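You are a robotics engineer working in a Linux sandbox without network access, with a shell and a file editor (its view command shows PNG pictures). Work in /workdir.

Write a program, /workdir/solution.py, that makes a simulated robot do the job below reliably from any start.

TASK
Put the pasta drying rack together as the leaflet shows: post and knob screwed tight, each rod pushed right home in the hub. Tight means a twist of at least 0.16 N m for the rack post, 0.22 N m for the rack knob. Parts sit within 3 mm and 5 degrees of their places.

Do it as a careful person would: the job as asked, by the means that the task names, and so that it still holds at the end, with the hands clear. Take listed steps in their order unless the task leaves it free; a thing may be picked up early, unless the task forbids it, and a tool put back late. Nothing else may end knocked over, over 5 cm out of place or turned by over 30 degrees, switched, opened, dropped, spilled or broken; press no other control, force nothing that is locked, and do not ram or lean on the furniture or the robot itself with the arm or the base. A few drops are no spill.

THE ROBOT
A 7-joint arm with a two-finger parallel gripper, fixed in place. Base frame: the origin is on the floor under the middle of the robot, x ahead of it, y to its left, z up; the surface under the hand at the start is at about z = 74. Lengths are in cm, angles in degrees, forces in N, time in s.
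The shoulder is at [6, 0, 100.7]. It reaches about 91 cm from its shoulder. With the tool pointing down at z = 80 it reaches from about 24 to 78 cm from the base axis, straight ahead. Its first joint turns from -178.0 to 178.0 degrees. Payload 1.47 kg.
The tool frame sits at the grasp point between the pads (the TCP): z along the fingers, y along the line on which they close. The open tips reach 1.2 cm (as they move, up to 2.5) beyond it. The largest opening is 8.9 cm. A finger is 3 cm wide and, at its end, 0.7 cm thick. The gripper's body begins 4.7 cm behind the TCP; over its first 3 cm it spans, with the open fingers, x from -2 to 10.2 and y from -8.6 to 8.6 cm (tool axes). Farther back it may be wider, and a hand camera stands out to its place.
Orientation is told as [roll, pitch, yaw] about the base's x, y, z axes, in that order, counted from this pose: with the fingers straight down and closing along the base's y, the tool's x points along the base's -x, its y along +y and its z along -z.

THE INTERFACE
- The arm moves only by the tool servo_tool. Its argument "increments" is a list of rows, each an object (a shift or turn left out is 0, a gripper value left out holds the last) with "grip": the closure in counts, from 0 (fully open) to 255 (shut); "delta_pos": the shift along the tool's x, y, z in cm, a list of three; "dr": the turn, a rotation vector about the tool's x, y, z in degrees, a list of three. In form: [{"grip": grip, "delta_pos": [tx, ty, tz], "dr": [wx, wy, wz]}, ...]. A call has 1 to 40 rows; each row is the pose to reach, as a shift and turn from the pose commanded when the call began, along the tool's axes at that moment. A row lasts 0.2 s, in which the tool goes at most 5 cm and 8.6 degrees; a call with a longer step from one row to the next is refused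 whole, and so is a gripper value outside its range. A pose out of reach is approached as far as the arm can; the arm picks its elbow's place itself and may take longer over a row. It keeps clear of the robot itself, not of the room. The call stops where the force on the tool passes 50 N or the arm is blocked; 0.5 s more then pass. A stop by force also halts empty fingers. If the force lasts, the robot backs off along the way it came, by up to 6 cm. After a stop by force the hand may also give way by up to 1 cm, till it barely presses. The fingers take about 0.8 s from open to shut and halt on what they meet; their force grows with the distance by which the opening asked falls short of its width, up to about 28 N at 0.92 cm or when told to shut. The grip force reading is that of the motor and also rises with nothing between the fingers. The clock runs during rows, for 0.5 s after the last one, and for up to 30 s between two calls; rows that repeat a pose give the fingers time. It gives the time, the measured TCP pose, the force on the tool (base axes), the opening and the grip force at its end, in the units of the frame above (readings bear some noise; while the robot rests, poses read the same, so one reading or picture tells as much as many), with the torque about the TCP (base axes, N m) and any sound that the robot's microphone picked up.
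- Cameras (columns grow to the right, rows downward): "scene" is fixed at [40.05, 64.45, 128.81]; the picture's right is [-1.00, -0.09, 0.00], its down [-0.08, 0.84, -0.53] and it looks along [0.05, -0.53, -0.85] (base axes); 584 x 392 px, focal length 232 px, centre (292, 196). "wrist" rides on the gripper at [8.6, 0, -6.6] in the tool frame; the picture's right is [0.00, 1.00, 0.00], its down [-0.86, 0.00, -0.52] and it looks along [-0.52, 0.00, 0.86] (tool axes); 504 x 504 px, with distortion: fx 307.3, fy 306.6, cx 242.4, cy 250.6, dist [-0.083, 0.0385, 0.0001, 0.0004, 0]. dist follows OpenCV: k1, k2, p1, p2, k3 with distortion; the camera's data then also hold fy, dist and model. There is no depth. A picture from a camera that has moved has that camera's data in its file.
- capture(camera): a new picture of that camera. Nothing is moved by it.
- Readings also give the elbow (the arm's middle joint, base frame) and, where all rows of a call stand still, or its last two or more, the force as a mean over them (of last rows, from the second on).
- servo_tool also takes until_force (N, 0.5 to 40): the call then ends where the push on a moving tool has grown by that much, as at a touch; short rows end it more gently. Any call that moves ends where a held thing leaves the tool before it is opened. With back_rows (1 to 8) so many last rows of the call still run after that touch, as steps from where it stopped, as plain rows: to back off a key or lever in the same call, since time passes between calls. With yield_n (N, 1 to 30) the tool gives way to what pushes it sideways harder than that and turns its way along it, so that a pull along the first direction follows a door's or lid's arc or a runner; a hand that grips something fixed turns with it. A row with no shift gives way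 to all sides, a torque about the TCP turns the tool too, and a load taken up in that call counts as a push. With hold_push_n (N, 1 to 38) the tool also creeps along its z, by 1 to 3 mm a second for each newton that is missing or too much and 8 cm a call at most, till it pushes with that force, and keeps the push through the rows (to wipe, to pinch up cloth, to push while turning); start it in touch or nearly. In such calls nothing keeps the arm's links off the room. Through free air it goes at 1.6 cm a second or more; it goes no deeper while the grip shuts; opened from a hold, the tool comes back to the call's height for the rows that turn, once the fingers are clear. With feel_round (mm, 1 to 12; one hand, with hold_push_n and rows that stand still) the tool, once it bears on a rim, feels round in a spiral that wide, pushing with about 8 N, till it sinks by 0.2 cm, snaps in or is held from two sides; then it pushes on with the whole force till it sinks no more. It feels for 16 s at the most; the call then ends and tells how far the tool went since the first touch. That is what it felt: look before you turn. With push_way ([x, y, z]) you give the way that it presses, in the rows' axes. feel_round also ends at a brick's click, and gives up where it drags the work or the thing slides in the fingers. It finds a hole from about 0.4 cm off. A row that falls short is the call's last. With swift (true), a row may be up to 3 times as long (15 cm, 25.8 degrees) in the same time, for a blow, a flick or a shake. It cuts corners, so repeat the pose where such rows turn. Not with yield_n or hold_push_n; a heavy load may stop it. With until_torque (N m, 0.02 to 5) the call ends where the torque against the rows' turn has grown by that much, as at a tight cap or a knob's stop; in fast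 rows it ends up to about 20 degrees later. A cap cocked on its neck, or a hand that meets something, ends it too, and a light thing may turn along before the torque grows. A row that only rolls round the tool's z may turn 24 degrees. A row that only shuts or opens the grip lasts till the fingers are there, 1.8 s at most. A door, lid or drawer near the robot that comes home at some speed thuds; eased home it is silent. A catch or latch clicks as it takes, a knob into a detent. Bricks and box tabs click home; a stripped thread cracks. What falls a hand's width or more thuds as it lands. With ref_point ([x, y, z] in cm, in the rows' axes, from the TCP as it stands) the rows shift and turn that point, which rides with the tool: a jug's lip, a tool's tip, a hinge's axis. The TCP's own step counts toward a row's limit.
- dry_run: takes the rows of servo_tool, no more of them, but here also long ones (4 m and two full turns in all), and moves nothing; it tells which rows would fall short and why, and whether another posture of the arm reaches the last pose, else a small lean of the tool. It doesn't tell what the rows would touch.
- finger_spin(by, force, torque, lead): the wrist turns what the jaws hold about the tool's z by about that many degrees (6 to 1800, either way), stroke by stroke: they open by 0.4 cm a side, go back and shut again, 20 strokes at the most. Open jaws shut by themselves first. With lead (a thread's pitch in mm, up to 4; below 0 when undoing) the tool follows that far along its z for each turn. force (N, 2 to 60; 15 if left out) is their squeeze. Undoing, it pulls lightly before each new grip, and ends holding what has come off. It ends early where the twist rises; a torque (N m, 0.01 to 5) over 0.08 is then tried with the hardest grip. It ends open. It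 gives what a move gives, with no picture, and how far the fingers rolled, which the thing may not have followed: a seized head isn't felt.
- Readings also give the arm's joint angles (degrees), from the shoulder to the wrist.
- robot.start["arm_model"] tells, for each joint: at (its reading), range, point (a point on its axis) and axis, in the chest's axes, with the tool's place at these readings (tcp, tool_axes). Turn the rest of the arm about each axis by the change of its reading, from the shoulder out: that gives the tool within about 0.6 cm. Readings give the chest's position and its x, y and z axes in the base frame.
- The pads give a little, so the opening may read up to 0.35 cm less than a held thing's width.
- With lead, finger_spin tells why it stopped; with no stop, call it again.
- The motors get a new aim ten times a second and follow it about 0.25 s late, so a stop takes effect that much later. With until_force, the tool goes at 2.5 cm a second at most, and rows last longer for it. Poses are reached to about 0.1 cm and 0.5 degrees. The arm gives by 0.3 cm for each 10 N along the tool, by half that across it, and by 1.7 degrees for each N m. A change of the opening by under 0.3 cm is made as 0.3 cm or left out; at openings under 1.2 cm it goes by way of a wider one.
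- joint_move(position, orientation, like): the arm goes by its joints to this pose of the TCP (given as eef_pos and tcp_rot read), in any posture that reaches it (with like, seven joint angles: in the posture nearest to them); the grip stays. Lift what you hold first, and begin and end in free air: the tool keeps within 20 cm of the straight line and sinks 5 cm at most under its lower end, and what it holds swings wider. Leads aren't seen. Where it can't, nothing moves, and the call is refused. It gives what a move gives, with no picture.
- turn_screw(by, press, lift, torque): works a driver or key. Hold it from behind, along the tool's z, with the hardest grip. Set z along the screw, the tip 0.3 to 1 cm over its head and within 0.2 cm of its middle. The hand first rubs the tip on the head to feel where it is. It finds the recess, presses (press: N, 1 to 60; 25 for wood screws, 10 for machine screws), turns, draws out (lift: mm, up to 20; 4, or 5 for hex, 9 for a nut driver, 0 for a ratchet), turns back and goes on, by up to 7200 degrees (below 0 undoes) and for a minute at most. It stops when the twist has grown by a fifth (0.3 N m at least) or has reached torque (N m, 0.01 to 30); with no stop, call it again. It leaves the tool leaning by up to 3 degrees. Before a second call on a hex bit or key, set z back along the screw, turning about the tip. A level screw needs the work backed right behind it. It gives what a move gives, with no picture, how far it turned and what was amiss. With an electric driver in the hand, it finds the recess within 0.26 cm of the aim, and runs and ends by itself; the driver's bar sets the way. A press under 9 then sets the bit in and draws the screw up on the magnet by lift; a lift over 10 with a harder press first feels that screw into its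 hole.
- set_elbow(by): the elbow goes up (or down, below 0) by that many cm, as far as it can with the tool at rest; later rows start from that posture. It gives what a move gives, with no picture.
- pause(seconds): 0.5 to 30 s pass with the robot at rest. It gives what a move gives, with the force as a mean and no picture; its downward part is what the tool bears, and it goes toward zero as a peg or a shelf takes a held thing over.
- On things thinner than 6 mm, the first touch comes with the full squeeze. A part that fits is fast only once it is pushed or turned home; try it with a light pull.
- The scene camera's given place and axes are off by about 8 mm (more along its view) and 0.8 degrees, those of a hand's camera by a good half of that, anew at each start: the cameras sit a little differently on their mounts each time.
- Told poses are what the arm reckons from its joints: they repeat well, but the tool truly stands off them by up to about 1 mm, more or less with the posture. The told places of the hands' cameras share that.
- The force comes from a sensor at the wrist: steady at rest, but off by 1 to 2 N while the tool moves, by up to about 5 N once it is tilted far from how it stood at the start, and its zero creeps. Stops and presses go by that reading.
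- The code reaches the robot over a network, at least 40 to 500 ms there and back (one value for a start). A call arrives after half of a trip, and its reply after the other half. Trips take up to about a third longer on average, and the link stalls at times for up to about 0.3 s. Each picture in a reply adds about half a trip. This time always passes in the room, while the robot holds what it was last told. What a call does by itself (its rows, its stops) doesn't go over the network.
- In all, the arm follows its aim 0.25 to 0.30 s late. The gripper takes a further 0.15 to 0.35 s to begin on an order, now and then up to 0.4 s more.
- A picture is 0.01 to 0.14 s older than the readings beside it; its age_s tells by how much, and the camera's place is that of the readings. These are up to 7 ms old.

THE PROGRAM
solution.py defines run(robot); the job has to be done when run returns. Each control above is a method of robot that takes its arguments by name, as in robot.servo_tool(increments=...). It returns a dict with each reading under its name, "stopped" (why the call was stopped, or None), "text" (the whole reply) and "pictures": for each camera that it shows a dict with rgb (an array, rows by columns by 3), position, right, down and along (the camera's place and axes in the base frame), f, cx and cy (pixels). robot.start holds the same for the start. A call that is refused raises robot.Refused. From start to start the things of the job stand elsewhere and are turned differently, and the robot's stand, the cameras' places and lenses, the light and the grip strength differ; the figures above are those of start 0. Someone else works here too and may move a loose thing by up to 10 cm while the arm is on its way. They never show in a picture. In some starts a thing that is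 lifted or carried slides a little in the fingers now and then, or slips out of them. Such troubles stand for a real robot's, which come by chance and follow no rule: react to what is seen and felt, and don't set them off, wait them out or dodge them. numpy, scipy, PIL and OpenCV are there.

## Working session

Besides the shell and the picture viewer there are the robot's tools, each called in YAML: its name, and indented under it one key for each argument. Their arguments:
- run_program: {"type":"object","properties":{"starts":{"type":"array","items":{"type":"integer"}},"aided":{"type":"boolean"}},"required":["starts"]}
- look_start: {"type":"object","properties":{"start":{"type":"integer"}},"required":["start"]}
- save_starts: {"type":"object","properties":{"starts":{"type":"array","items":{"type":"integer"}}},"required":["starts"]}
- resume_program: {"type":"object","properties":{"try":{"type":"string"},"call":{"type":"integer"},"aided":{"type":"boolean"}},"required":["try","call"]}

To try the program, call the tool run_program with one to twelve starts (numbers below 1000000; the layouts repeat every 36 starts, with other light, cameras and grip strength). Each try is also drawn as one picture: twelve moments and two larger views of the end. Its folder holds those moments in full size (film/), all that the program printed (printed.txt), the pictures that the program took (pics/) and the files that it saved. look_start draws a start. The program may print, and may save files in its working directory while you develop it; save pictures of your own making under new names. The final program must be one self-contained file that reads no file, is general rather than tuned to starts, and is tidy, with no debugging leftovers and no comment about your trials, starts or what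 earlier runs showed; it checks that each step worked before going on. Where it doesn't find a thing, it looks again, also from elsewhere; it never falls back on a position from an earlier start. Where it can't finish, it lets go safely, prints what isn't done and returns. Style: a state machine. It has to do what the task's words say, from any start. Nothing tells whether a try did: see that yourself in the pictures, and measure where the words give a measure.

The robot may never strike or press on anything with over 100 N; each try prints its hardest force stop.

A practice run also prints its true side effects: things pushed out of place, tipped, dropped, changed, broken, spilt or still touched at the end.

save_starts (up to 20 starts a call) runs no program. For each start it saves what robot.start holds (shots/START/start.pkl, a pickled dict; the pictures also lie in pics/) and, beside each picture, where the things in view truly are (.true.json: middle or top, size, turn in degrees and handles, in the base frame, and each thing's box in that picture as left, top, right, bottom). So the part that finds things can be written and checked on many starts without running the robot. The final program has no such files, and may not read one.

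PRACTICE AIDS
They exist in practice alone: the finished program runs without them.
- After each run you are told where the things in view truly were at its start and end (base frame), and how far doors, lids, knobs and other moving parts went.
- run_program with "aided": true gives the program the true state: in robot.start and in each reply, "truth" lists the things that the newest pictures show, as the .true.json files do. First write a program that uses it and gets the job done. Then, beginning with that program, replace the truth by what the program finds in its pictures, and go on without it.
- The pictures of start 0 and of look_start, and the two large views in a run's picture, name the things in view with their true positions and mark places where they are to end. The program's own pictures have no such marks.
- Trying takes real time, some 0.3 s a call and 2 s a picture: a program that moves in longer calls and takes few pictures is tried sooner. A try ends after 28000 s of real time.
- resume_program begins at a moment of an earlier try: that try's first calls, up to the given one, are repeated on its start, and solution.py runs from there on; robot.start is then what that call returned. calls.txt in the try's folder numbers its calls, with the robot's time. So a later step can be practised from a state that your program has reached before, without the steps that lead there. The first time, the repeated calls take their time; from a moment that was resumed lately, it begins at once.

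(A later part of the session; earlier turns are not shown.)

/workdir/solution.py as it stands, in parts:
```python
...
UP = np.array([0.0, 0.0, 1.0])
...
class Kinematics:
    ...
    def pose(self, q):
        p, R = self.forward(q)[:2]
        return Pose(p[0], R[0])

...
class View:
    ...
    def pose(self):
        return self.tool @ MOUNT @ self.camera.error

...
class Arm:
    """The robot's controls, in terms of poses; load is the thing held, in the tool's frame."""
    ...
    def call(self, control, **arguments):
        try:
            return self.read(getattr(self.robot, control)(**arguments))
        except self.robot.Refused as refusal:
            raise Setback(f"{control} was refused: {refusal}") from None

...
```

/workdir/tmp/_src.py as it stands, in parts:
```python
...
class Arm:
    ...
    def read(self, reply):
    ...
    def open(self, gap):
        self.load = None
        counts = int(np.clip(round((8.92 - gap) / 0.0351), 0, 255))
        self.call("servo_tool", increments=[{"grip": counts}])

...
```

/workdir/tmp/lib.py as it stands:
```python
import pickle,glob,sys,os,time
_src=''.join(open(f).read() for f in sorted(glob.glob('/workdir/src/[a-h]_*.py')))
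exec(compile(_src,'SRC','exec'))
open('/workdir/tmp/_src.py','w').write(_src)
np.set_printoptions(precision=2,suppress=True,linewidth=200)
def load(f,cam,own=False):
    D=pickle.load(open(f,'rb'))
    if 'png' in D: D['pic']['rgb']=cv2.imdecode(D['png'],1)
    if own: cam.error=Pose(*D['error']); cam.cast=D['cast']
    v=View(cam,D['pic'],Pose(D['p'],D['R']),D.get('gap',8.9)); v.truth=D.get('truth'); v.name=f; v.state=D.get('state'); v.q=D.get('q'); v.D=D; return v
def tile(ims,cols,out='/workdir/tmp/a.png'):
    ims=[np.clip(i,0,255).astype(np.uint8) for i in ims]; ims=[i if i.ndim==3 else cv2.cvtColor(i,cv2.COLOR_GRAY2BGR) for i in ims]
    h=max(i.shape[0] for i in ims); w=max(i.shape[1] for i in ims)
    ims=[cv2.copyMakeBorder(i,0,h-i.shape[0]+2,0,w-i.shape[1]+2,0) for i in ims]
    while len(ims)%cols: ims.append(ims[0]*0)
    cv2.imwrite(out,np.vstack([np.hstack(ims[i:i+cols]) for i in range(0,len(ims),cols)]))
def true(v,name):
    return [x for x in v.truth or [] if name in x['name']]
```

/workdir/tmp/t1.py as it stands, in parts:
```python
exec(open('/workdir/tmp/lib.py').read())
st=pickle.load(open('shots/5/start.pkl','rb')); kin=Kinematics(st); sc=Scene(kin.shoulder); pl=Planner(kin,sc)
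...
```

run_program:
  starts: [0,2,3,9,18,31,4,6,10,11,12,13]
  aided: true

```text
start 0: the program ran to its end; ended at 776 s after 336 calls; force stops 0; side effects: none; picture: runs/022_start0/film.png
truly, at the start (base frame, cm): marble foot middle [52.8, 21.2, 76.5], turned -163.0 degrees; rack hub middle [50.9, -22.0, 77.1], turned -126.0 degrees; drying rod middle [47.1, 59.3, 76.6], turned 119.0 degrees; drying rod middle [49.1, 55.8, 76.6], turned 119.0 degrees; drying rod middle [51.0, 52.3, 76.6], turned 119.0 degrees; drying rod middle [53.0, 48.8, 76.6], turned 119.0 degrees; drying rod middle [54.9, 45.3, 76.6], turned 119.0 degrees; drying rod middle [56.9, 41.8, 76.6], turned 119.0 degrees; rack post middle [65.5, -5.0, 75.9], turned 55.0 degrees; rack knob middle [40.6, -22.0, 76.7], turned 129.0 degrees; rod board middle [52.0, 50.6, 75.3], turned -61.0 degrees
truly, at the end (base frame, cm): marble foot middle [52.8, 21.2, 76.5], turned -163.0 degrees; rack hub middle [52.8, 21.2, 97.8], turned -64.0 degrees; drying rod middle [48.6, 30.2, 96.7], turned -146.0 degrees; drying rod middle [58.5, 29.3, 96.6], turned 154.0 degrees; drying rod middle [42.9, 22.0, 96.6], turned -86.0 degrees; drying rod middle [62.7, 20.4, 96.6], turned 94.0 degrees; drying rod middle [57.1, 12.2, 96.6], turned 34.0 degrees; drying rod middle [47.1, 13.1, 96.6], turned -27.0 degrees; rack post middle [52.8, 21.2, 89.4], turned 102.0 degrees; rack knob middle [52.8, 21.2, 101.8], turned -174.0 degrees
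                                                                                                                                                                                                                                                                                                                                                                                                                                                                                                                                                                                                                                                                                                                                                                                                                                                                                                                                                                                                                                                                                                                                                                                                                                                                                                                                                                                                                                                                                                                                                                                                                                                                                                                                                                                                                                                                                                                                                                                                                                                                                                                                                                                                                                                                                                                                                                                                                                                                                                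                                                        
END setbacks 1 stack 3 rods 6 t=776 cpu=38

start 2: the program ran to its end; ended at 722 s after 311 calls; force stops 0; side effects: none; picture: runs/022_start2/film.png
truly, at the start (base frame, cm): marble foot middle [48.2, -2.1, 76.5], turned -94.0 degrees; rack hub middle [41.4, -21.4, 77.1], turned -41.0 degrees; drying rod middle [44.8, 40.7, 76.6], turned 75.0 degrees; drying rod middle [43.7, 36.9, 76.6], turned 75.0 degrees; drying rod middle [42.6, 33.0, 76.6], turned 75.0 degrees; drying rod middle [41.6, 29.2, 76.6], turned 75.0 degrees; drying rod middle [40.5, 25.3, 76.6], turned 75.0 degrees; drying rod middle [39.4, 21.5, 76.6], turned 75.0 degrees; rack post middle [55.0, -25.8, 75.5], turned 95.0 degrees; rack knob middle [25.1, -32.8, 75.8], turned 106.0 degrees; rod board middle [42.1, 31.2, 75.3], turned -105.0 degrees
truly, at the end (base frame, cm): marble foot middle [48.2, -2.1, 76.5], turned -94.0 degrees; rack hub middle [48.3, -2.2, 97.8], turned -11.0 degrees; drying rod middle [45.0, 7.2, 96.6], turned -152.0 degrees; drying rod middle [54.7, 5.4, 96.6], turned 149.0 degrees; drying rod middle [38.6, -0.1, 96.6], turned -100.0 degrees; drying rod middle [58.0, -4.0, 96.6], turned 88.0 degrees; drying rod middle [41.6, -9.5, 96.7], turned -32.0 degrees; drying rod middle [51.5, -11.5, 96.6], turned 28.0 degrees; rack post middle [48.2, -2.1, 89.4], turned -60.0 degrees; rack knob middle [48.2, -2.1, 101.8], turned -156.0 degrees
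                                                                                                                                                                                                                                                                                                                                                                                                                                                                                                                                                                                                                                                                                                                                                                                                                                                                                                                                                                                                                                                                                                                                                                                                                                                                                                                                                                                                                                                                                                                                                                                                                                                                                                                                                                                                                                                                                                                                                                                                                                                                                                                                                                                                                                                                                                                                                                                                                                                                                                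                                                        
END setbacks 0 stack 3 rods 6 t=721 cpu=29

start 3: the program ran to its end; ended at 652 s after 303 calls; force stops 0; side effects: none; picture: runs/022_start3/film.png
truly, at the start (base frame, cm): marble foot middle [72.9, 8.5, 76.5], turned 2.0 degrees; rack hub middle [56.1, -28.5, 77.1], turned -159.0 degrees; drying rod middle [60.8, 51.2, 76.6], turned 102.0 degrees; drying rod middle [61.6, 47.3, 76.6], turned 102.0 degrees; drying rod middle [62.5, 43.4, 76.6], turned 102.0 degrees; drying rod middle [63.3, 39.5, 76.6], turned 102.0 degrees; drying rod middle [64.1, 35.6, 76.6], turned 102.0 degrees; drying rod middle [65.0, 31.7, 76.6], turned 102.0 degrees; rack post middle [66.4, -12.9, 75.5], turned 110.0 degrees; rack knob middle [49.5, -19.1, 76.7], turned -147.0 degrees; rod board middle [62.9, 41.5, 75.3], turned -78.0 degrees
truly, at the end (base frame, cm): marble foot middle [69.2, 8.2, 76.5], turned 1.0 degrees; rack hub middle [69.2, 8.2, 97.8], turned 155.0 degrees; drying rod middle [60.8, 51.2, 76.6], turned 102.0 degrees; drying rod middle [61.6, 47.3, 76.6], turned 102.0 degrees; drying rod middle [62.5, 43.4, 76.6], turned 102.0 degrees; drying rod middle [63.3, 39.5, 76.6], turned 102.0 degrees; drying rod middle [64.1, 35.6, 76.6], turned 102.0 degrees; drying rod middle [65.0, 31.7, 76.6], turned 102.0 degrees; rack post middle [69.2, 8.2, 89.4], turned 179.0 degrees; rack knob middle [69.2, 8.2, 102.6], turned 138.0 degrees
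                                                                                                                                                                                                                                                                                                                                                                                                                                                                                                                                                                                                                                                                                                                                                                                                                                                                                                                                                                                                                                                                                                                                                                                                                                                                                                                                                                                                                                                                                                                                                                                                                                                                                                                                                                                                                                                                                                                                                                                                                                                                                                                                                                                                                                                                                                                                                                                                                                                                                                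                                                        
END setbacks 8 stack 2 rods 0 t=652 cpu=87

start 9: the program ran to its end; ended at 740 s after 331 calls; force stops 0; side effects: none; picture: runs/022_start9/film.png
truly, at the start (base frame, cm): marble foot middle [60.7, 12.7, 76.5], turned -44.0 degrees; rack hub middle [59.3, -14.7, 77.1], turned -51.0 degrees; drying rod middle [45.5, 50.7, 76.6], turned 113.0 degrees; drying rod middle [47.1, 47.0, 76.6], turned 113.0 degrees; drying rod middle [48.6, 43.3, 76.6], turned 113.0 degrees; drying rod middle [50.1, 39.6, 76.6], turned 113.0 degrees; drying rod middle [51.7, 35.9, 76.6], turned 113.0 degrees; drying rod middle [53.2, 32.2, 76.6], turned 113.0 degrees; rack post middle [80.4, -26.1, 75.5], turned -30.0 degrees; rack knob middle [47.9, -12.3, 76.7], turned 130.0 degrees; rod board middle [49.3, 41.5, 75.3], turned -67.0 degrees
truly, at the end (base frame, cm): marble foot middle [60.7, 12.7, 76.5], turned -44.0 degrees; rack hub middle [60.7, 12.7, 97.8], turned -20.0 degrees; drying rod middle [59.1, 22.5, 96.6], turned -162.0 degrees; drying rod middle [51.4, 16.2, 96.6], turned -102.0 degrees; drying rod middle [68.4, 18.9, 96.7], turned -171.0 degrees; drying rod middle [52.9, 6.5, 96.7], turned -39.0 degrees; drying rod middle [70.0, 9.4, 96.6], turned 80.0 degrees; drying rod middle [62.2, 2.9, 96.6], turned 18.0 degrees; rack post middle [60.7, 12.7, 89.4], turned -39.0 degrees; rack knob middle [60.7, 12.7, 101.8], turned 148.0 degrees
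                                                                                                                                                                                                                                                                                                                                                                                                                                                                                                                                                                                                                                                                                                                                                                                                                                                                                                                                                                                                                                                                                                                                                                                                                                                                                                                                                                                                                                                                                                                                                                                                                                                                                                                                                                                                                                                                                                                                                                                                                                                                                                                                                                                                                                                                                                                                                                                                                                                                                                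                                                        
END setbacks 0 stack 3 rods 6 t=740 cpu=29

start 18: the program ran to its end; ended at 744 s after 333 calls; force stops 0; side effects: none; picture: runs/022_start18/film.png
truly, at the start (base frame, cm): marble foot middle [39.7, 7.3, 76.5], turned 78.0 degrees; rack hub middle [28.8, -14.9, 77.1], turned -115.0 degrees; drying rod middle [43.7, 50.0, 76.6], turned 68.0 degrees; drying rod middle [42.2, 46.3, 76.6], turned 68.0 degrees; drying rod middle [40.8, 42.5, 76.6], turned 68.0 degrees; drying rod middle [39.3, 38.8, 76.6], turned 68.0 degrees; drying rod middle [37.8, 35.1, 76.6], turned 68.0 degrees; drying rod middle [36.4, 31.4, 76.6], turned 68.0 degrees; rack post middle [47.3, -4.3, 75.5], turned -89.0 degrees; rack knob middle [23.7, -30.5, 75.8], turned 112.0 degrees; hub board middle [36.2, -20.2, 75.9], turned -100.0 degrees; pasta rack leaflet middle [67.2, 17.6, 87.3], turned -88.0 degrees
truly, at the end (base frame, cm): marble foot middle [39.7, 7.3, 76.5], turned 78.0 degrees; rack hub middle [39.7, 7.3, 97.8], turned -68.0 degrees; drying rod middle [36.0, 16.5, 96.6], turned -149.0 degrees; drying rod middle [45.7, 15.1, 96.6], turned 151.0 degrees; drying rod middle [29.8, 8.6, 96.6], turned -95.0 degrees; drying rod middle [49.5, 6.0, 96.6], turned 91.0 degrees; drying rod middle [33.5, -0.5, 96.6], turned -30.0 degrees; drying rod middle [43.4, -1.9, 96.6], turned 31.0 degrees; rack post middle [39.7, 7.3, 89.4], turned 107.0 degrees; rack knob middle [39.7, 7.3, 101.8], turned -30.0 degrees
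                                                                                                                                                                                                                                                                                                                                                                                                                                                                                                                                                                                                                                                                                                                                                                                                                                                                                                                                                                                                                                                                                                                                                                                                                                                                                                                                                                                                                                                                                                                                                                                                                                                                                                                                                                                                                                                                                                                                                                                                                                                                                                                                                                                                                                                                                                                                                                                                                                                                                                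                                                        
END setbacks 0 stack 3 rods 6 t=744 cpu=32

start 31: the program ran to its end; ended at 758 s after 309 calls; force stops 0; side effects: none; picture: runs/022_start31/film.png
truly, at the start (base frame, cm): marble foot middle [51.4, -1.2, 76.5], turned 178.0 degrees; rack hub middle [48.5, -28.4, 77.1], turned -62.0 degrees; drying rod middle [54.4, 36.3, 76.6], turned 67.0 degrees; drying rod middle [52.9, 32.6, 76.6], turned 67.0 degrees; drying rod middle [51.3, 28.9, 76.6], turned 67.0 degrees; drying rod middle [49.8, 25.2, 76.6], turned 67.0 degrees; drying rod middle [48.2, 21.5, 76.6], turned 67.0 degrees; drying rod middle [46.7, 17.9, 76.6], turned 67.0 degrees; rack post middle [63.2, -21.9, 76.3], turned -45.0 degrees; rack knob middle [36.0, -23.2, 76.7], turned -8.0 degrees; rod board middle [50.6, 27.1, 75.3], turned -113.0 degrees; pasta rack leaflet middle [81.9, 13.5, 87.3], turned -91.0 degrees
truly, at the end (base frame, cm): marble foot middle [51.4, -1.2, 76.5], turned 178.0 degrees; rack hub middle [51.4, -1.2, 97.8], turned -29.0 degrees; drying rod middle [51.2, 8.7, 96.6], turned -170.0 degrees; drying rod middle [59.9, 3.9, 96.6], turned 130.0 degrees; drying rod middle [42.7, 3.6, 96.6], turned -110.0 degrees; drying rod middle [42.8, -6.2, 96.7], turned -49.0 degrees; drying rod middle [60.1, -6.0, 96.6], turned 70.0 degrees; drying rod middle [51.6, -11.2, 96.6], turned 10.0 degrees; rack post middle [51.4, -1.2, 89.4], turned 57.0 degrees; rack knob middle [51.4, -1.2, 101.8], turned 34.0 degrees
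                                                                                                                                                                                                                                                                                                                                                                                                                                                                                                                                                                                                                                                                                                                                                                                                                                                                                                                                                                                                                                                                                                                                                                                                                                                                                                                                                                                                                                                                                                                                                                                                                                                                                                                                                                                                                                                                                                                                                                                                                                                                                                                                                                                                                                                                                                                                                                                                                                                                                                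                                                        
END setbacks 0 stack 3 rods 6 t=757 cpu=28

start 4: the program ran to its end; ended at 995 s after 412 calls; force stops 0; side effects: none; picture: runs/022_start4/film.png
truly, at the start (base frame, cm): marble foot middle [57.8, 19.4, 76.5], turned -66.0 degrees; rack hub middle [54.5, -20.8, 77.1], turned -174.0 degrees; drying rod middle [48.4, 58.6, 76.6], turned 115.0 degrees; drying rod middle [50.1, 55.0, 76.6], turned 115.0 degrees; drying rod middle [51.7, 51.4, 76.6], turned 115.0 degrees; drying rod middle [53.4, 47.7, 76.6], turned 115.0 degrees; drying rod middle [55.1, 44.1, 76.6], turned 115.0 degrees; drying rod middle [56.8, 40.5, 76.6], turned 115.0 degrees; rack post middle [65.0, -11.1, 76.4], turned -28.0 degrees; rack knob middle [39.5, -14.7, 76.7], turned -106.0 degrees; hub board middle [53.2, -15.0, 75.9], turned -87.0 degrees
truly, at the end (base frame, cm): marble foot middle [57.8, 19.4, 76.5], turned -66.0 degrees; rack hub middle [57.8, 19.4, 97.8], turned -127.0 degrees; drying rod middle [53.8, 28.5, 96.6], turned -147.0 degrees; drying rod middle [63.8, 27.2, 96.6], turned 151.0 degrees; drying rod middle [47.9, 20.3, 96.6], turned -86.0 degrees; drying rod middle [67.6, 18.4, 96.6], turned 94.0 degrees; drying rod middle [51.8, 11.4, 96.6], turned -28.0 degrees; drying rod middle [61.7, 10.3, 96.6], turned 32.0 degrees; rack post middle [57.8, 19.4, 89.4], turned 106.0 degrees; rack knob middle [57.8, 19.4, 101.8], turned -65.0 degrees
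                                                                                                                                                                                                                                                                                                                                                                                                                                                                                                                                                                                                                                                                                                                                                                                                                                                                                                                                                                                                                                                                                                                                                                                                                                                                                                                                                                                                                                                                                                                                                                                                                                                                                                                                                                                                                                                                                                                                                                                                                                                                                                                                                                                                                                                                                                                                                                                                                                                                                                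                                                        
END setbacks 3 stack 3 rods 6 t=994 cpu=59

start 6: the program ran to its end; ended at 737 s after 306 calls; force stops 0; side effects: none; picture: runs/022_start6/film.png
truly, at the start (base frame, cm): marble foot middle [41.5, 9.4, 76.5], turned -64.0 degrees; rack hub middle [56.9, -27.1, 77.0], turned 128.0 degrees; drying rod middle [46.2, 51.8, 76.6], turned 73.0 degrees; drying rod middle [45.0, 48.0, 76.6], turned 73.0 degrees; drying rod middle [43.8, 44.2, 76.6], turned 73.0 degrees; drying rod middle [42.6, 40.4, 76.6], turned 73.0 degrees; drying rod middle [41.5, 36.6, 76.6], turned 73.0 degrees; drying rod middle [40.3, 32.7, 76.6], turned 73.0 degrees; rack post middle [63.3, -8.5, 75.5], turned -10.0 degrees; rack knob middle [37.4, -16.3, 76.7], turned -97.0 degrees; rod board middle [43.3, 42.4, 75.3], turned -107.0 degrees
truly, at the end (base frame, cm): marble foot middle [41.5, 9.4, 76.5], turned -64.0 degrees; rack hub middle [41.5, 9.4, 97.8], turned -143.0 degrees; drying rod middle [40.3, 19.2, 96.6], turned -165.0 degrees; drying rod middle [49.5, 15.3, 96.6], turned 135.0 degrees; drying rod middle [32.3, 13.1, 96.6], turned -102.0 degrees; drying rod middle [50.7, 5.5, 96.6], turned 76.0 degrees; drying rod middle [33.7, 3.2, 96.6], turned 120.0 degrees; drying rod middle [42.8, -0.5, 96.6], turned 16.0 degrees; rack post middle [41.5, 9.4, 89.4], turned -31.0 degrees; rack knob middle [41.5, 9.4, 101.8], turned -64.0 degrees
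                                                                                                                                                                                                                                                                                                                                                                                                                                                                                                                                                                                                                                                                                                                                                                                                                                                                                                                                                                                                                                                                                                                                                                                                                                                                                                                                                                                                                                                                                                                                                                                                                                                                                                                                                                                                                                                                                                                                                                                                                                                                                                                                                                                                                                                                                                                                                                                                                                                                                                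                                                        
END setbacks 0 stack 3 rods 6 t=737 cpu=31

start 10: the program ran to its end; ended at 847 s after 349 calls; force stops 0; side effects: none; picture: runs/022_start10/film.png
truly, at the start (base frame, cm): marble foot middle [53.5, 16.7, 76.5], turned -179.0 degrees; rack hub middle [56.1, -12.2, 77.1], turned -9.0 degrees; drying rod middle [51.3, 57.0, 76.6], turned 57.0 degrees; drying rod middle [49.2, 53.7, 76.6], turned 57.0 degrees; drying rod middle [47.0, 50.3, 76.6], turned 57.0 degrees; drying rod middle [44.8, 47.0, 76.6], turned 57.0 degrees; drying rod middle [42.6, 43.6, 76.6], turned 57.0 degrees; drying rod middle [40.4, 40.2, 76.6], turned 57.0 degrees; rack post middle [67.9, -1.3, 75.5], turned 110.0 degrees; rack knob middle [36.5, -3.9, 75.8], turned 72.0 degrees; hub board middle [52.7, -10.9, 75.9], turned -87.0 degrees
truly, at the end (base frame, cm): marble foot middle [53.5, 16.7, 76.5], turned -179.0 degrees; rack hub middle [53.5, 16.7, 97.8], turned 21.0 degrees; drying rod middle [55.1, 26.5, 96.6], turned 179.0 degrees; drying rod middle [45.8, 23.0, 96.6], turned -121.0 degrees; drying rod middle [62.7, 20.2, 96.6], turned 120.0 degrees; drying rod middle [44.2, 13.2, 96.6], turned 102.0 degrees; drying rod middle [51.9, 6.9, 96.6], turned -1.0 degrees; drying rod middle [61.2, 10.4, 96.6], turned 59.0 degrees; rack post middle [53.5, 16.7, 89.4], turned 92.0 degrees; rack knob middle [53.5, 16.7, 101.8], turned 13.0 degrees
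                                                                                                                                                                                                                                                                                                                                                                                                                                                                                                                                                                                                                                                                                                                                                                                                                                                                                                                                                                                                                                                                                                                                                                                                                                                                                                                                                                                                                                                                                                                                                                                                                                                                                                                                                                                                                                                                                                                                                                                                                                                                                                                                                                                                                                                                                                                                                                                                                                                                                                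                                                        
END setbacks 0 stack 3 rods 6 t=846 cpu=33

start 11: the program ran to its end; ended at 740 s after 316 calls; force stops 0; side effects: none; picture: runs/022_start11/film.png
truly, at the start (base frame, cm): marble foot middle [61.5, 10.7, 76.5], turned -120.0 degrees; rack hub middle [53.7, -19.7, 77.1], turned 78.0 degrees; drying rod middle [58.2, 51.7, 76.6], turned 107.0 degrees; drying rod middle [59.4, 47.8, 76.6], turned 107.0 degrees; drying rod middle [60.5, 44.0, 76.6], turned 107.0 degrees; drying rod middle [61.7, 40.2, 76.6], turned 107.0 degrees; drying rod middle [62.8, 36.3, 76.6], turned 107.0 degrees; drying rod middle [64.0, 32.5, 76.6], turned 107.0 degrees; rack post middle [63.8, -13.7, 75.9], turned 136.0 degrees; rack knob middle [43.4, -32.2, 76.7], turned -51.0 degrees; rod board middle [61.1, 42.2, 75.3], turned -73.0 degrees
truly, at the end (base frame, cm): marble foot middle [61.5, 10.7, 76.5], turned -120.0 degrees; rack hub middle [61.5, 10.7, 97.8], turned 104.0 degrees; drying rod middle [59.3, 20.4, 96.6], turned -159.0 degrees; drying rod middle [68.7, 17.5, 96.7], turned 145.0 degrees; drying rod middle [52.0, 13.5, 96.6], turned -98.0 degrees; drying rod middle [71.1, 8.3, 96.6], turned 86.0 degrees; drying rod middle [54.3, 3.9, 96.6], turned -38.0 degrees; drying rod middle [63.8, 1.1, 96.6], turned 22.0 degrees; rack post middle [61.5, 10.7, 89.4], turned 92.0 degrees; rack knob middle [61.5, 10.7, 101.8], turned -9.0 degrees
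                                                                                                                                                                                                                                                                                                                                                                                                                                                                                                                                                                                                                                                                                                                                                                                                                                                                                                                                                                                                                                                                                                                                                                                                                                                                                                                                                                                                                                                                                                                                                                                                                                                                                                                                                                                                                                                                                                                                                                                                                                                                                                                                                                                                                                                                                                                                                                                                                                                                                                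                                                        
END setbacks 0 stack 3 rods 6 t=740 cpu=30

start 12: the program ran to its end; ended at 726 s after 311 calls; force stops 0; side effects: none; picture: runs/022_start12/film.png
truly, at the start (base frame, cm): marble foot middle [53.7, 4.3, 76.5], turned -85.0 degrees; rack hub middle [40.7, -22.6, 76.9], turned -164.0 degrees; drying rod middle [56.2, 46.3, 76.6], turned 78.0 degrees; drying rod middle [55.4, 42.4, 76.6], turned 78.0 degrees; drying rod middle [54.5, 38.5, 76.6], turned 78.0 degrees; drying rod middle [53.7, 34.6, 76.6], turned 78.0 degrees; drying rod middle [52.9, 30.7, 76.6], turned 78.0 degrees; drying rod middle [52.0, 26.7, 76.6], turned 78.0 degrees; rack post middle [65.5, -25.1, 75.5], turned 159.0 degrees; rack knob middle [30.5, -30.4, 76.7], turned -89.0 degrees; rod board middle [54.1, 36.6, 75.3], turned -102.0 degrees
truly, at the end (base frame, cm): marble foot middle [53.7, 4.3, 76.5], turned -85.0 degrees; rack hub middle [53.8, 4.3, 97.8], turned -79.0 degrees; drying rod middle [51.7, 14.0, 96.6], turned -159.0 degrees; drying rod middle [61.1, 11.0, 96.6], turned 142.0 degrees; drying rod middle [44.3, 7.4, 96.6], turned -99.0 degrees; drying rod middle [63.2, 1.3, 96.6], turned 81.0 degrees; drying rod middle [46.4, -2.3, 96.6], turned -39.0 degrees; drying rod middle [55.8, -5.4, 96.6], turned 21.0 degrees; rack post middle [53.7, 4.3, 89.4], turned -171.0 degrees; rack knob middle [53.7, 4.3, 101.8], turned -52.0 degrees
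                                                                                                                                                                                                                                                                                                                                                                                                                                                                                                                                                                                                                                                                                                                                                                                                                                                                                                                                                                                                                                                                                                                                                                                                                                                                                                                                                                                                                                                                                                                                                                                                                                                                                                                                                                                                                                                                                                                                                                                                                                                                                                                                                                                                                                                                                                                                                                                                                                                                                                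                                                        
END setbacks 0 stack 3 rods 6 t=726 cpu=26

start 13: the program ran to its end; ended at 808 s after 329 calls; force stops 0; side effects: none; picture: runs/022_start13/film.png
truly, at the start (base frame, cm): marble foot middle [56.4, 11.3, 76.5], turned 71.0 degrees; rack hub middle [45.4, -12.2, 77.1], turned -63.0 degrees; drying rod middle [41.7, 53.9, 76.6], turned 87.0 degrees; drying rod middle [41.5, 49.9, 76.6], turned 87.0 degrees; drying rod middle [41.3, 45.9, 76.6], turned 87.0 degrees; drying rod middle [41.1, 41.9, 76.6], turned 87.0 degrees; drying rod middle [40.9, 37.9, 76.6], turned 87.0 degrees; drying rod middle [40.7, 33.9, 76.6], turned 87.0 degrees; rack post middle [66.6, -14.9, 75.5], turned -171.0 degrees; rack knob middle [28.1, -22.3, 76.7], turned -48.0 degrees; rod board middle [41.2, 44.0, 75.3], turned -93.0 degrees
truly, at the end (base frame, cm): marble foot middle [56.4, 11.3, 76.5], turned 71.0 degrees; rack hub middle [56.4, 11.4, 97.8], turned -32.0 degrees; drying rod middle [56.7, 21.3, 96.6], turned -173.0 degrees; drying rod middle [48.0, 16.6, 96.6], turned -113.0 degrees; drying rod middle [65.1, 16.1, 96.6], turned 127.0 degrees; drying rod middle [47.8, 6.5, 96.6], turned 111.0 degrees; drying rod middle [56.1, 1.4, 96.6], turned 7.0 degrees; drying rod middle [64.8, 6.1, 96.6], turned 67.0 degrees; rack post middle [56.4, 11.3, 89.4], turned 139.0 degrees; rack knob middle [56.4, 11.3, 101.8], turned 58.0 degrees
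                                                                                                                                                                                                                                                                                                                                                                                                                                                                                                                                                                                                                                                                                                                                                                                                                                                                                                                                                                                                                                                                                                                                                                                                                                                                                                                                                                                                                                                                                                                                                                                                                                                                                                                                                                                                                                                                                                                                                                                                                                                                                                                                                                                                                                                                                                                                                                                                                                                                                                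                                                        
END setbacks 0 stack 3 rods 6 t=808 cpu=30
```

```bash
cd /workdir; python3 tmp/sm.py 022
```

```text
022_start0 ['END setbacks 1 stack 3 rods 6 t=776 cpu=38'] DONE
  [PICK27] the post isn't where it was seen
  [LOCATE183] NOWAY no clear way is found for the arm [ 70  61  -1  57 -54  91 123] [  10   61   -1   57   55   91 -124]
022_start2 ['END setbacks 0 stack 3 rods 6 t=721 cpu=29'] DONE
022_start3 ['END setbacks 8 stack 2 rods 0 t=652 cpu=87'] 
  [DRAW_F24] DRAW_FOOT_NEAR call 24 t=43 cpu=17
  [MOUNT116] posture [  7.  38.   0.  32.  -0. 104.  -8.] -> [-15.6, 32.6, -0.8, 73.5, 1.9, 74.0, -4.3]
  [MOUNT116] the hub has left the fingers
  [LOCATE132] plan aside grip [-0.17  0.    1.13] lean -135 open 8.9 cost 2.0 0.1 1.7 [-2
  [PICK158] the fingers shut to 0.0 cm, which isn't the hub
  [MOUNT193] REFUSED joint_move [ -3.  -8.   0. 102.  23.  75. 113.] it found no way there; nothing moved
  [TIGHTE229] the top of the knob is out of reach
  [TIGHTE244] the top of the knob is out of reach
  [TIGHTE258] the top of the knob is out of reach
  [TIGHTE272] the top of the knob is out of reach
  [TIGHTE286] the top of the knob is out of reach
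  [LOCATE300] no loose knob is found
  Not done: the knob isn't on the rack, the knob isn't tight, 6 rods aren't in the hub
022_start4 ['END setbacks 3 stack 3 rods 6 t=994 cpu=59'] DONE
  [PICK26] the post has left the fingers
  [PICK52] the post has left the fingers
  [PICK78] the post has left the fingers
  [SURVEY87] posture [-55.   1.   0.  87.  25.  97. -98.] -> [-21.8, 0.7, -33.4, 86.8, 25.1, 96.6, -98.5]
022_start6 ['END setbacks 0 stack 3 rods 6 t=737 cpu=31'] DONE
022_start9 ['END setbacks 0 stack 3 rods 6 t=740 cpu=29'] DONE
  [LOCATE21] plan aside grip [2.17 0.   9.5 ] lean 90 open 4.6 cost 0.7 1.4 0.3 [-16  52
022_start10 ['END setbacks 0 stack 3 rods 6 t=846 cpu=33'] DONE
  [MOUNT113] load moved [-0.06 -0.01  0.02] 4.4 deg
  [MOUNT113] pushed knob short 0.64 x2
  [MOUNT300] pushed rod short 2.29
022_start11 ['END setbacks 0 stack 3 rods 6 t=740 cpu=30'] DONE
  [MOUNT33] REFUSED joint_move [ 31.  39.   0.  71. -46. 101. -55.] it found no way there; nothing moved
022_start12 ['END setbacks 0 stack 3 rods 6 t=726 cpu=26'] DONE
022_start13 ['END setbacks 0 stack 3 rods 6 t=808 cpu=30'] DONE
  [MOUNT112] load moved [-0.1  -0.05 -0.07] 3.9 deg
  [MOUNT112] pushed knob short 0.49
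022_start18 ['END setbacks 0 stack 3 rods 6 t=744 cpu=32'] DONE
  [LOCATE93] plan aside grip [1.64 0.   0.96] lean 115 open 5.0 cost 1.2 1.9 0.1 [ -4  5
022_start31 ['END setbacks 0 stack 3 rods 6 t=757 cpu=28'] DONE
```

```bash
cd /workdir && awk '/^LOCATE call/{c++} c>=1' runs/022_start4/printed.txt | grep -v "^      jm" | cut -c1-170 | head -62; echo ======; awk '/^MOUNT call 116/{c++} c>=1' runs/022_start3/printed.txt | grep -v "^      jm" | cut -c1-170 | head -48
```

```text
LOCATE call 22 t=39 cpu=16
    identify post v12 s0.93 [ 64.88 -11.03  76.39] tilt 89.8 az 157.4 err [-0.12  0.07 -0.01] tilt 90
    plan mount grip [1.08 0.   5.76] lean 55 open 4.6 cost 0.9 0.5 0.3 [-41  30  28 114 -80  15  77] [ 1 42 -1 83 46 91 46]
PICK call 26 t=60 cpu=17
    track post v13 s1.00 [ 64.84 -11.08  76.38] tilt 89.8 az 157.3 err [-0.16  0.02 -0.02] tilt 90
    fit post v14 s0.99 [ 64.86 -11.07  76.37] tilt 89.7 az 157.3 err [-0.14  0.03 -0.03] tilt 90
    #33 [70.46, -13.51, 80.88] F [0.0, -0.4, -0.4] gap 0.0 ['stopped in row 6: the held thing left the tool 
PICK: the post has left the fingers
RECOVER call 33 t=75 cpu=17
SURVEY call 35 t=78 cpu=17
    fit foot v20 s0.97 [57.63 19.35 76.5 ] tilt 0.0 az -0.1 err [-0.17 -0.05 -0.  ] tilt 0
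    identify hub v20 s0.98 [ 54.38 -20.87  76.9 ] tilt 0.5 az 21.5 err [-0.12 -0.07 -0.2 ] tilt 0 yaw -174
    identify post v20 s0.85 [ 65.02 -11.37  76.27] tilt 89.5 az 158.0 err [-0.08 -0.07 -0.13] tilt 90
    identify rod v20 s1.00 [53.39 47.73 76.39] tilt 90.7 az 24.9 err [-0.01  0.03 -0.21] tilt 90 yaw 115
    identify rod v20 s0.96 [48.33 58.66 76.3 ] tilt 90.2 az 24.8 err [-0.07  0.06 -0.3 ] tilt 90 yaw 115
    identify rod v20 s0.99 [55.04 44.09 76.54] tilt 90.5 az 24.9 err [-0.06 -0.01 -0.06] tilt 90 yaw 115
    identify rod v20 s1.00 [51.7  51.34 76.44] tilt 90.4 az 24.9 err [-0.   -0.06 -0.16] tilt 90 yaw 115
    identify rod v20 s0.95 [56.74 40.45 76.56] tilt 90.7 az 25.0 err [-0.06 -0.05 -0.04] tilt 90 yaw 115
    identify rod v20 s0.97 [50.01 54.99 76.39] tilt 90.1 az 24.8 err [-0.09 -0.01 -0.21] tilt 90 yaw 115
    identify knob v20 s0.77 [ 39.31 -14.8   76.54] tilt 6.1 az 85.5 err [-0.19 -0.1  -0.16] tilt 0
LOCATE call 48 t=97 cpu=25
    identify post v22 s0.94 [ 65.   -11.28  76.35] tilt 89.6 az 158.2 err [-0.1   0.02 -0.05] tilt 90
    plan mount grip [1.08 0.   7.26] lean 55 open 4.6 cost 0.8 0.8 0.3 [-39  28  30 116 -82  20  78] [ 1 40  0 82 46 92 47]
PICK call 52 t=112 cpu=25
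    track post v23 s1.00 [ 64.98 -11.33  76.34] tilt 89.7 az 158.0 err [-0.12 -0.03 -0.06] tilt 90
    fit post v24 s1.00 [ 65.   -11.33  76.34] tilt 89.7 az 158.0 err [-0.1  -0.03 -0.06] tilt 90
    #59 [69.22, -12.99, 81.14] F [0.2, -0.2, -0.2] gap 0.0 ['stopped in row 6: the held thing left the tool 
PICK: the post has left the fingers
RECOVER call 59 t=128 cpu=25
SURVEY call 61 t=131 cpu=25
    fit foot v30 s0.97 [57.62 19.4  76.5 ] tilt 0.0 az 16.2 err [-0.18  0.   -0.  ] tilt 0
    identify hub v30 s1.00 [ 54.31 -20.85  77.08] tilt 0.9 az -104.6 err [-0.19 -0.05 -0.02] tilt 0 yaw -174
    identify post v30 s0.79 [ 65.11 -11.53  76.38] tilt 89.5 az 155.3 err [-0.09 -0.03 -0.02] tilt 90
    identify rod v30 s0.99 [48.21 58.92 76.31] tilt 89.9 az 24.7 err [-0.19  0.32 -0.29] tilt 90 yaw 115
    identify rod v30 s1.00 [53.3  47.97 76.32] tilt 90.3 az 24.8 err [-0.1   0.27 -0.28] tilt 90 yaw 115
    identify rod v30 s0.99 [55.   44.33 76.29] tilt 90.4 az 24.9 err [-0.1   0.23 -0.31] tilt 90 yaw 115
    identify rod v30 s1.00 [51.62 51.64 76.3 ] tilt 90.3 az 24.9 err [-0.08  0.24 -0.3 ] tilt 90 yaw 115
    identify rod v30 s1.00 [56.73 40.63 76.26] tilt 90.7 az 24.9 err [-0.07  0.13 -0.34] tilt 90 yaw 115
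    identify rod v30 s0.98 [49.92 55.27 76.31] tilt 90.1 az 24.8 err [-0.18  0.27 -0.29] tilt 90 yaw 115
    identify knob v30 s0.86 [ 39.33 -14.74  76.6 ] tilt 1.4 az 65.4 err [-0.17 -0.04 -0.1 ] tilt 0
LOCATE call 74 t=151 cpu=35
    identify post v32 s0.85 [ 65.15 -11.45  76.36] tilt 89.7 az 155.3 err [-0.05  0.05 -0.04] tilt 90
    plan mount grip [1.08 0.   5.76] lean 55 open 4.6 cost 1.7 0.6 0.4 [-41  31  29 113 -80  17  78] [  9  11   1 131  95  39  48]
PICK call 78 t=171 cpu=36
    track post v33 s1.00 [ 65.11 -11.48  76.36] tilt 89.8 az 155.2 err [-0.09  0.02 -0.04] tilt 90
    fit post v34 s0.99 [ 65.1  -11.46  76.36] tilt 89.8 az 155.2 err [-0.1   0.04 -0.04] tilt 90
    #85 [70.63, -14.02, 81.97] F [-0.1, -0.3, -0.2] gap 0.0 ['stopped in row 8: the held thing left the tool 
PICK: the post has left the fingers
RECOVER call 85 t=188 cpu=36
SURVEY call 87 t=191 cpu=36
    posture [-55.   1.   0.  87.  25.  97. -98.] -> [-21.8, 0.7, -33.4, 86.8, 25.1, 96.6, -98.5]
    fit foot v40 s0.95 [57.57 19.36 76.5 ] tilt 0.0 az 29.5 err [-0.23 -0.04 -0.  ] tilt 0
    identify hub v40 s0.98 [ 54.34 -20.8   77.26] tilt 1.8 az -159.5 err [-0.16  0.    0.16] tilt 0 yaw -174
    identify post v40 s0.79 [73.42  1.86 75.35] tilt 89.8 az 147.9 err [-0.08 -0.14 -0.15] tilt 90
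    identify rod v40 s0.99 [56.64 40.5  76.36] tilt 90.3 az 24.9 err [-0.16 -0.   -0.24] tilt 90 yaw 115
    identify rod v40 s0.98 [54.96 44.17 76.25] tilt 91.3 az 25.1 err [-0.14  0.07 -0.35] tilt 90 yaw 115
    identify rod v40 s0.98 [48.19 58.78 76.21] tilt 90.4 az 24.9 err [-0.21  0.18 -0.39] tilt 90 yaw 115
    identify rod v40 s0.98 [51.6  51.48 76.23] tilt 91.1 az 25.2 err [-0.1   0.08 -0.37] tilt 90 yaw 115
    identify rod v40 s0.94 [49.9  55.08 76.34] tilt 89.9 az 24.9 err [-0.2   0.08 -0.26] tilt 90 yaw 115
    identify rod v40 s0.98 [53.27 47.82 76.24] tilt 91.3 az 25.2 err [-0.13  0.12 -0.36] tilt 90 yaw 115
    identify knob v40 s0.79 [ 39.36 -14.75  76.85] tilt 1.9 az 43.2 err [-0.14 -0.05  0.15] tilt 0
LOCATE call 100 t=215 cpu=47
======
MOUNT call 116 t=301 cpu=34
    #117 [66.53, -16.94, 95.8] F [-2.0, -7.6, -9.0] gap 2.08 ['stopped: the held thing left the tool 
    posture [  7.  38.   0.  32.  -0. 104.  -8.] -> [-15.6, 32.6, -0.8, 73.5, 1.9, 74.0, -4.3]
MOUNT: the hub has left the fingers
RECOVER call 117 t=303 cpu=34
SURVEY call 119 t=307 cpu=34
    fit foot v42 s0.97 [69.2   8.21 76.5 ] tilt 0.0 az 5.8 err [-0.    0.01  0.  ] tilt 0
    track post v42 s0.90 [69.14  8.21 89.33] tilt 0.1 az 138.5 err [-0.06  0.01 -0.07] tilt 0
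    identify hub v42 s0.88 [ 65.32 -21.52  77.44] tilt 148.0 az -60.7 err [ 0.52 -0.92 -1.56] tilt 32 yaw -137
    identify rod v42 s0.85 [65.11 31.71 76.52] tilt 90.6 az 12.2 err [ 0.11  0.01 -0.08] tilt 90 yaw 102
    identify rod v42 s0.92 [62.55 43.48 76.33] tilt 90.6 az 12.4 err [ 0.05  0.08 -0.27] tilt 90 yaw 102
    identify rod v42 s0.94 [60.81 51.29 76.42] tilt 90.6 az 12.4 err [ 0.01  0.09 -0.18] tilt 90 yaw 102
    identify rod v42 s0.89 [64.27 35.66 76.35] tilt 90.8 az 12.3 err [ 0.17  0.06 -0.25] tilt 90 yaw 102
    identify rod v42 s0.88 [63.42 39.57 76.32] tilt 91.0 az 12.4 err [ 0.12  0.07 -0.28] tilt 90 yaw 102
    identify rod v42 s0.90 [61.65 47.38 76.38] tilt 90.6 az 12.5 err [ 0.05  0.08 -0.22] tilt 90 yaw 102
    identify knob v42 s0.81 [ 49.55 -19.1   76.53] tilt 2.4 az 166.9 err [ 0.05  0.   -0.17] tilt 0
LOCATE call 132 t=327 cpu=43
    identify hub v44 s0.87 [ 65.31 -21.47  77.44] tilt 147.9 az -60.3 err [ 0.51 -0.87 -1.56] tilt 32 yaw -137
    plan aside grip [-0.17  0.    1.13] lean -135 open 8.9 cost 2.0 0.1 1.7 [-24  51   0  59   7  80  35] [ -51   36   36  103   10   80 -132]
PICK call 138 t=344 cpu=48
    track hub v45 s0.82 [ 65.28 -21.45  77.41] tilt 147.8 az -60.3 err [ 0.48 -0.85 -1.59] tilt 32 yaw -137
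    fit hub v46 s0.75 [ 65.29 -21.44  77.45] tilt 147.6 az -60.4 err [ 0.49 -0.84 -1.55] tilt 32 yaw -137
    fit hub v47 s0.57 [ 65.24 -21.43  82.44] tilt 147.5 az -60.5 err [ 0.44 -0.83 -1.56] tilt 32 yaw -137
    track hub v47 s0.58 [ 65.26 -21.47  82.43] tilt 146.9 az -60.4 err [ 0.46 -0.87 -1.57] tilt 32 yaw -137
      load moved [-0.01  0.   -0.01] 0.3 deg
PUT_ASIDE call 146 t=363 cpu=48
    fit hub v48 s0.62 [48.82 -3.59 83.21] tilt 88.3 az 115.1 err [-0.78  1.71  0.01] tilt 92 yaw 25
    track hub v48 s0.72 [48.81 -3.57 83.21] tilt 87.7 az 115.1 err [-0.79  1.73  0.01] tilt 92 yaw 25
      load moved [-0.04  0.01  0.01] 1.6 deg
    #151 [49.24, -4.59, 78.32] F [-0.3, 0.0, 0.3] gap 8.4 ["stopped in row 9: touch 
LOCATE call 153 t=375 cpu=49
    identify hub v50 s0.76 [48.98 -3.56 78.17] tilt 90.0 az 115.5 err [-0.82  1.64 -0.03] tilt 90 yaw 26
    plan mount grip [0.15 0.   5.68] lean 25 open 5.4 cost 2.4 1.6 0.2 [ 36  27   1 128 -61  79 132] [ -2  29   0  62  24  84 102]
PICK call 158 t=382 cpu=50
    track hub v51 s0.88 [48.97 -3.54 78.15] tilt 90.0 az 115.7 err [-0.83  1.66 -0.05] tilt 90 yaw 26
    fit hub v52 s0.73 [48.97 -3.56 78.13] tilt 90.0 az 115.6 err [-0.83  1.64 -0.07] tilt 90 yaw 26
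PICK: the fingers shut to 0.0 cm, which isn't the hub
RECOVER call 165 t=398 cpu=50
SURVEY call 167 t=400 cpu=50
    fit foot v58 s0.97 [69.18  8.21 76.5 ] tilt 0.0 az 49.9 err [-0.02  0.01  0.  ] tilt 0
    track post v58 s0.94 [69.16  8.18 89.3 ] tilt 0.0 az 110.9 err [-0.04 -0.02 -0.1 ] tilt 0
    identify hub v58 s0.94 [49.77 -5.19 78.05] tilt 90.7 az -64.6 err [-0.03  0.01 -0.15] tilt 90 yaw 26
    identify rod v58 s0.90 [64.15 35.61 76.51] tilt 90.1 az 12.1 err [ 0.05  0.01 -0.09] tilt 90 yaw 102
    identify rod v58 s0.91 [65.04 31.64 76.66] tilt 91.7 az 12.8 err [ 0.04 -0.06  0.06] tilt 90 yaw 102
    identify rod v58 s0.99 [60.76 51.27 76.45] tilt 90.1 az 12.2 err [-0.04  0.07 -0.15] tilt 90 yaw 102
    identify rod v58 s0.94 [63.31 39.52 76.5 ] tilt 90.1 az 12.2 err [ 0.01  0.02 -0.1 ] tilt 90 yaw 102
    identify rod v58 s0.93 [62.45 43.43 76.45] tilt 89.8 az 12.2 err [-0.05  0.03 -0.15] tilt 90 yaw 102
    identify rod v58 s0.96 [61.62 47.35 76.48] tilt 90.1 az 12.3 err [ 0.02  0.05 -0.12] tilt 90 yaw 102
```

```bash
cd /workdir && cat > tmp/vs.py <<'E'
# vs.py runDir cols size n n n ... : plain views -> tmp/a.png
import sys,pickle,cv2,numpy as np
exec(open('/workdir/tmp/lib.py').read())
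d,c,s=sys.argv[1],int(sys.argv[2]),int(sys.argv[3]); ims=[]
for n in sys.argv[4:]:
    dd=d
    if '/' in n: dd,n=n.split('/')
    D=pickle.load(open(f'/workdir/runs/{dd}/v{int(n):03d}.pkl','rb')); im=cv2.resize(cv2.imdecode(D['png'],1)[...,::-1],(s,s),interpolation=cv2.INTER_AREA).copy()
    cv2.putText(im,f'{n} {D["state"]}',(3,12),0,.45,(0,255,255),1); ims.append(im)
tile(ims,c)
E
python3 tmp/vs.py 022_start4 3 400 13 14 34 022_start3/43 022_start3/44 022_start3/50; grep -n "left the tool" runs/0{19,20,22}_start*/printed.txt | cut -c1-150; grep -n "load moved" runs/0{19,20,22}_start*/printed.txt | python3 -c "
import sys,re
for l in sys.stdin:
    v=[float(x) for x in re.findall(r'-?\d+\.\d*',l.split('load moved')[1])]
    if max(map(abs,v[:3]))>.25 or v[3]>3: print(l.strip())"
```

```text
runs/022_start3/printed.txt:116:    #117 [66.53, -16.94, 95.8] F [-2.0, -7.6, -9.0] gap 2.08 ['stopped: the held thing left the tool 
runs/022_start4/printed.txt:38:    #33 [70.46, -13.51, 80.88] F [0.0, -0.4, -0.4] gap 0.0 ['stopped in row 6: the held thing left the tool 
runs/022_start4/printed.txt:67:    #59 [69.22, -12.99, 81.14] F [0.2, -0.2, -0.2] gap 0.0 ['stopped in row 6: the held thing left the tool 
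runs/022_start4/printed.txt:96:    #85 [70.63, -14.02, 81.97] F [-0.1, -0.3, -0.2] gap 0.0 ['stopped in row 8: the held thing left the tool 
runs/019_start7/printed.txt:153:      load moved [-0.07  0.    0.15] 3.4 deg
runs/020_start14/printed.txt:129:      load moved [-0.27 -0.    0.36] 1.3 deg
runs/020_start21/printed.txt:65:      load moved [-0.11 -0.    0.73] 2.3 deg
runs/020_start30/printed.txt:97:      load moved [-0.18 -0.03  0.3 ] 4.0 deg
runs/022_start10/printed.txt:120:      load moved [-0.06 -0.01  0.02] 4.4 deg
runs/022_start13/printed.txt:121:      load moved [-0.1  -0.05 -0.07] 3.9 deg
```

View /workdir/tmp/a.png

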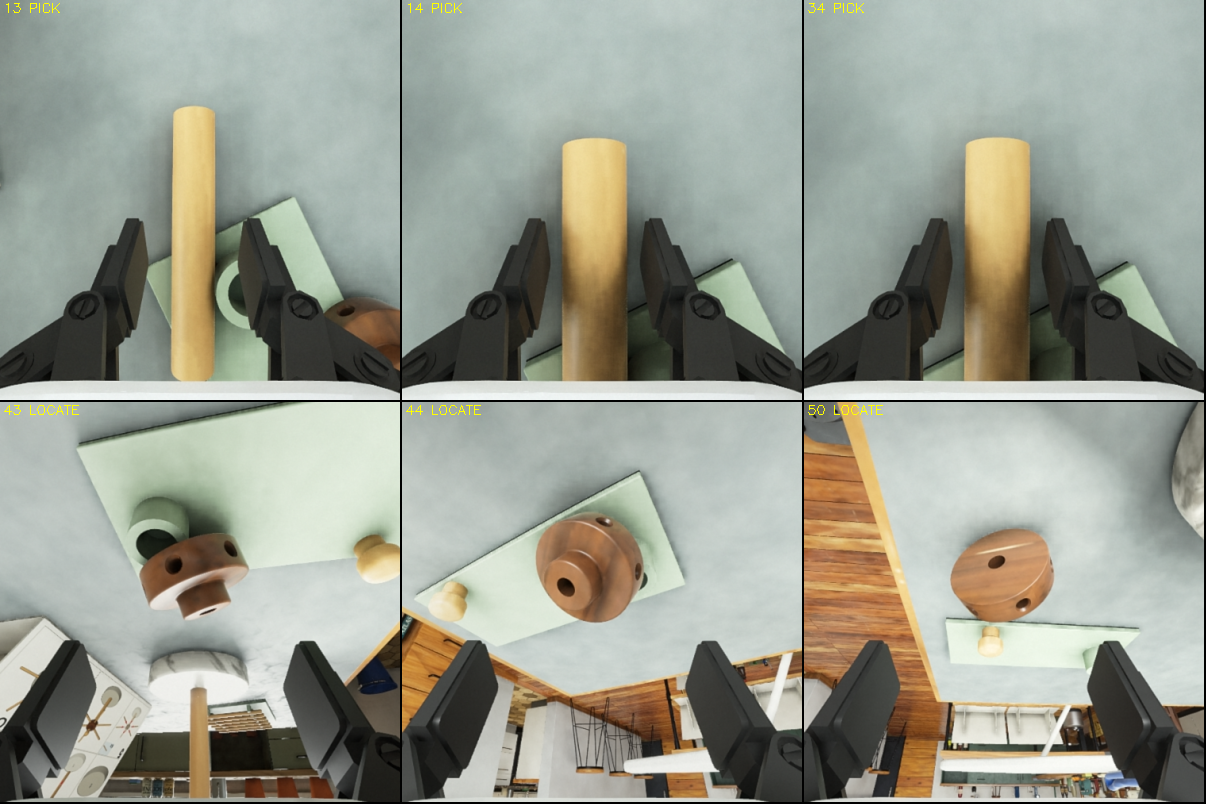

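```bash
cd /workdir && sed -n 27,34p runs/022_start4/calls.txt; cat > tmp/e1.py <<'E'
def run(robot):
    np.set_printoptions(precision=2, suppress=True)
    arm = Arm.__new__(Arm); arm.robot = robot; arm.load = None; arm.read(robot.start)
    print(arm.gap, robot.start['finger_force'])
    for k in range(9):
        o = arm.call('servo_tool', increments=[{'delta_pos': (arm.pose.R.T @ UP * .7).tolist()}])
        c = robot.capture(camera='wrist')
        print(k, o['eef_pos'], o['finger_gap'], o['finger_force'], o['contact_force'], o['wrist_torque'], o['stopped'], [(t['centre'], t['tilt']) for t in c['truth'] if 'post' in t['name']])
E
cat src/[a-h]_*.py tmp/e1.py > solution.py
```

```text
27 62.1 s servo_tool
28 65.8 s joint_move
29 66.2 s capture
30 71.4 s servo_tool
31 71.7 s capture
32 73.6 s servo_tool
33 75.3 s servo_tool
34 76.8 s servo_tool
```

resume_program:
  try: "022_start4"
  call: 32
  aided: true

```text
start 4: the program ran to its end; ended at 90 s after 18 calls; force stops 0; side effects: none; picture: runs/023_start4/film.png
truly, at the start (base frame, cm): marble foot middle [57.8, 19.4, 76.5], turned -66.0 degrees; rack hub middle [54.5, -20.8, 77.1], turned -174.0 degrees; drying rod middle [48.4, 58.6, 76.6], turned 115.0 degrees; drying rod middle [50.1, 55.0, 76.6], turned 115.0 degrees; drying rod middle [51.7, 51.4, 76.6], turned 115.0 degrees; drying rod middle [53.4, 47.7, 76.6], turned 115.0 degrees; drying rod middle [55.1, 44.1, 76.6], turned 115.0 degrees; drying rod middle [56.8, 40.5, 76.6], turned 115.0 degrees; rack post middle [65.0, -11.1, 76.4], turned -28.0 degrees; rack knob middle [39.5, -14.7, 76.7], turned -106.0 degrees; hub board middle [53.2, -15.0, 75.9], turned -87.0 degrees
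truly, at the end (base frame, cm): marble foot middle [57.8, 19.4, 76.5], turned -66.0 degrees; rack hub middle [54.5, -20.8, 77.1], turned -174.0 degrees; drying rod middle [48.4, 58.6, 76.6], turned 115.0 degrees; drying rod middle [50.1, 55.0, 76.6], turned 115.0 degrees; drying rod middle [51.7, 51.4, 76.6], turned 115.0 degrees; drying rod middle [53.4, 47.7, 76.6], turned 115.0 degrees; drying rod middle [55.1, 44.1, 76.6], turned 115.0 degrees; drying rod middle [56.8, 40.5, 76.6], turned 115.0 degrees; rack post middle [72.4, 2.2, 75.5], turned -119.0 degrees; rack knob middle [39.5, -14.7, 76.7], turned -106.0 degrees; hub board middle [53.2, -15.0, 75.9], turned -87.0 degrees; pasta rack leaflet middle [89.9, 20.5, 87.3], turned -99.0 degrees
3.01 27.8
0 [70.48, -13.43, 78.13] 3.01 27.7 [-0.2, 0.2, -0.6] [0.03, 0.01, -0.01] None [([65.0, -11.1, 76.7], 92)]
1 [70.45, -13.46, 78.94] 2.94 27.8 [0.8, -1.9, 1.8] [-0.04, -0.02, 0.06] None [([65.2, -11.3, 76.5], 87)]
2 [70.42, -13.34, 79.66] 2.94 27.7 [-0.2, -0.2, -1.2] [0.0, -0.09, 0.03] None [([65.2, -11.3, 77.3], 86)]
3 [70.41, -13.43, 80.35] 0.0 22.6 [0.0, -0.2, -0.2] [0.02, -0.02, 0.01] stopped in row 1: the held thing left the tool; the commanded pose is now the measured one [([67.0, -8.4, 76.4], 85)]
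4 [70.39, -13.45, 80.87] 0.0 22.7 [-0.2, -0.1, -0.3] [0.02, -0.04, 0.02] stopped in row 1: the held thing left the tool; the commanded pose is now the measured one [([72.4, 2.2, 75.5], 90)]
5 [70.35, -13.44, 81.49] 0.0 23.1 [-0.2, -0.1, -0.2] [-0.01, -0.04, 0.01] None [([72.4, 2.2, 75.5], 90)]
6 [70.34, -13.42, 82.12] 0.0 22.9 [-0.2, -0.2, 0.0] [0.03, -0.02, 0.02] None [([72.4, 2.2, 75.5], 90)]
7 [70.36, -13.46, 82.91] 0.0 22.5 [0.0, -0.1, -0.2] [0.0, -0.02, 0.0] None [([72.4, 2.2, 75.5], 90)]
8 [70.38, -13.45, 83.54] 0.0 22.6 [-0.1, -0.2, -0.6] [0.01, -0.06, 0.02] None [([72.4, 2.2, 75.5], 90)]
```

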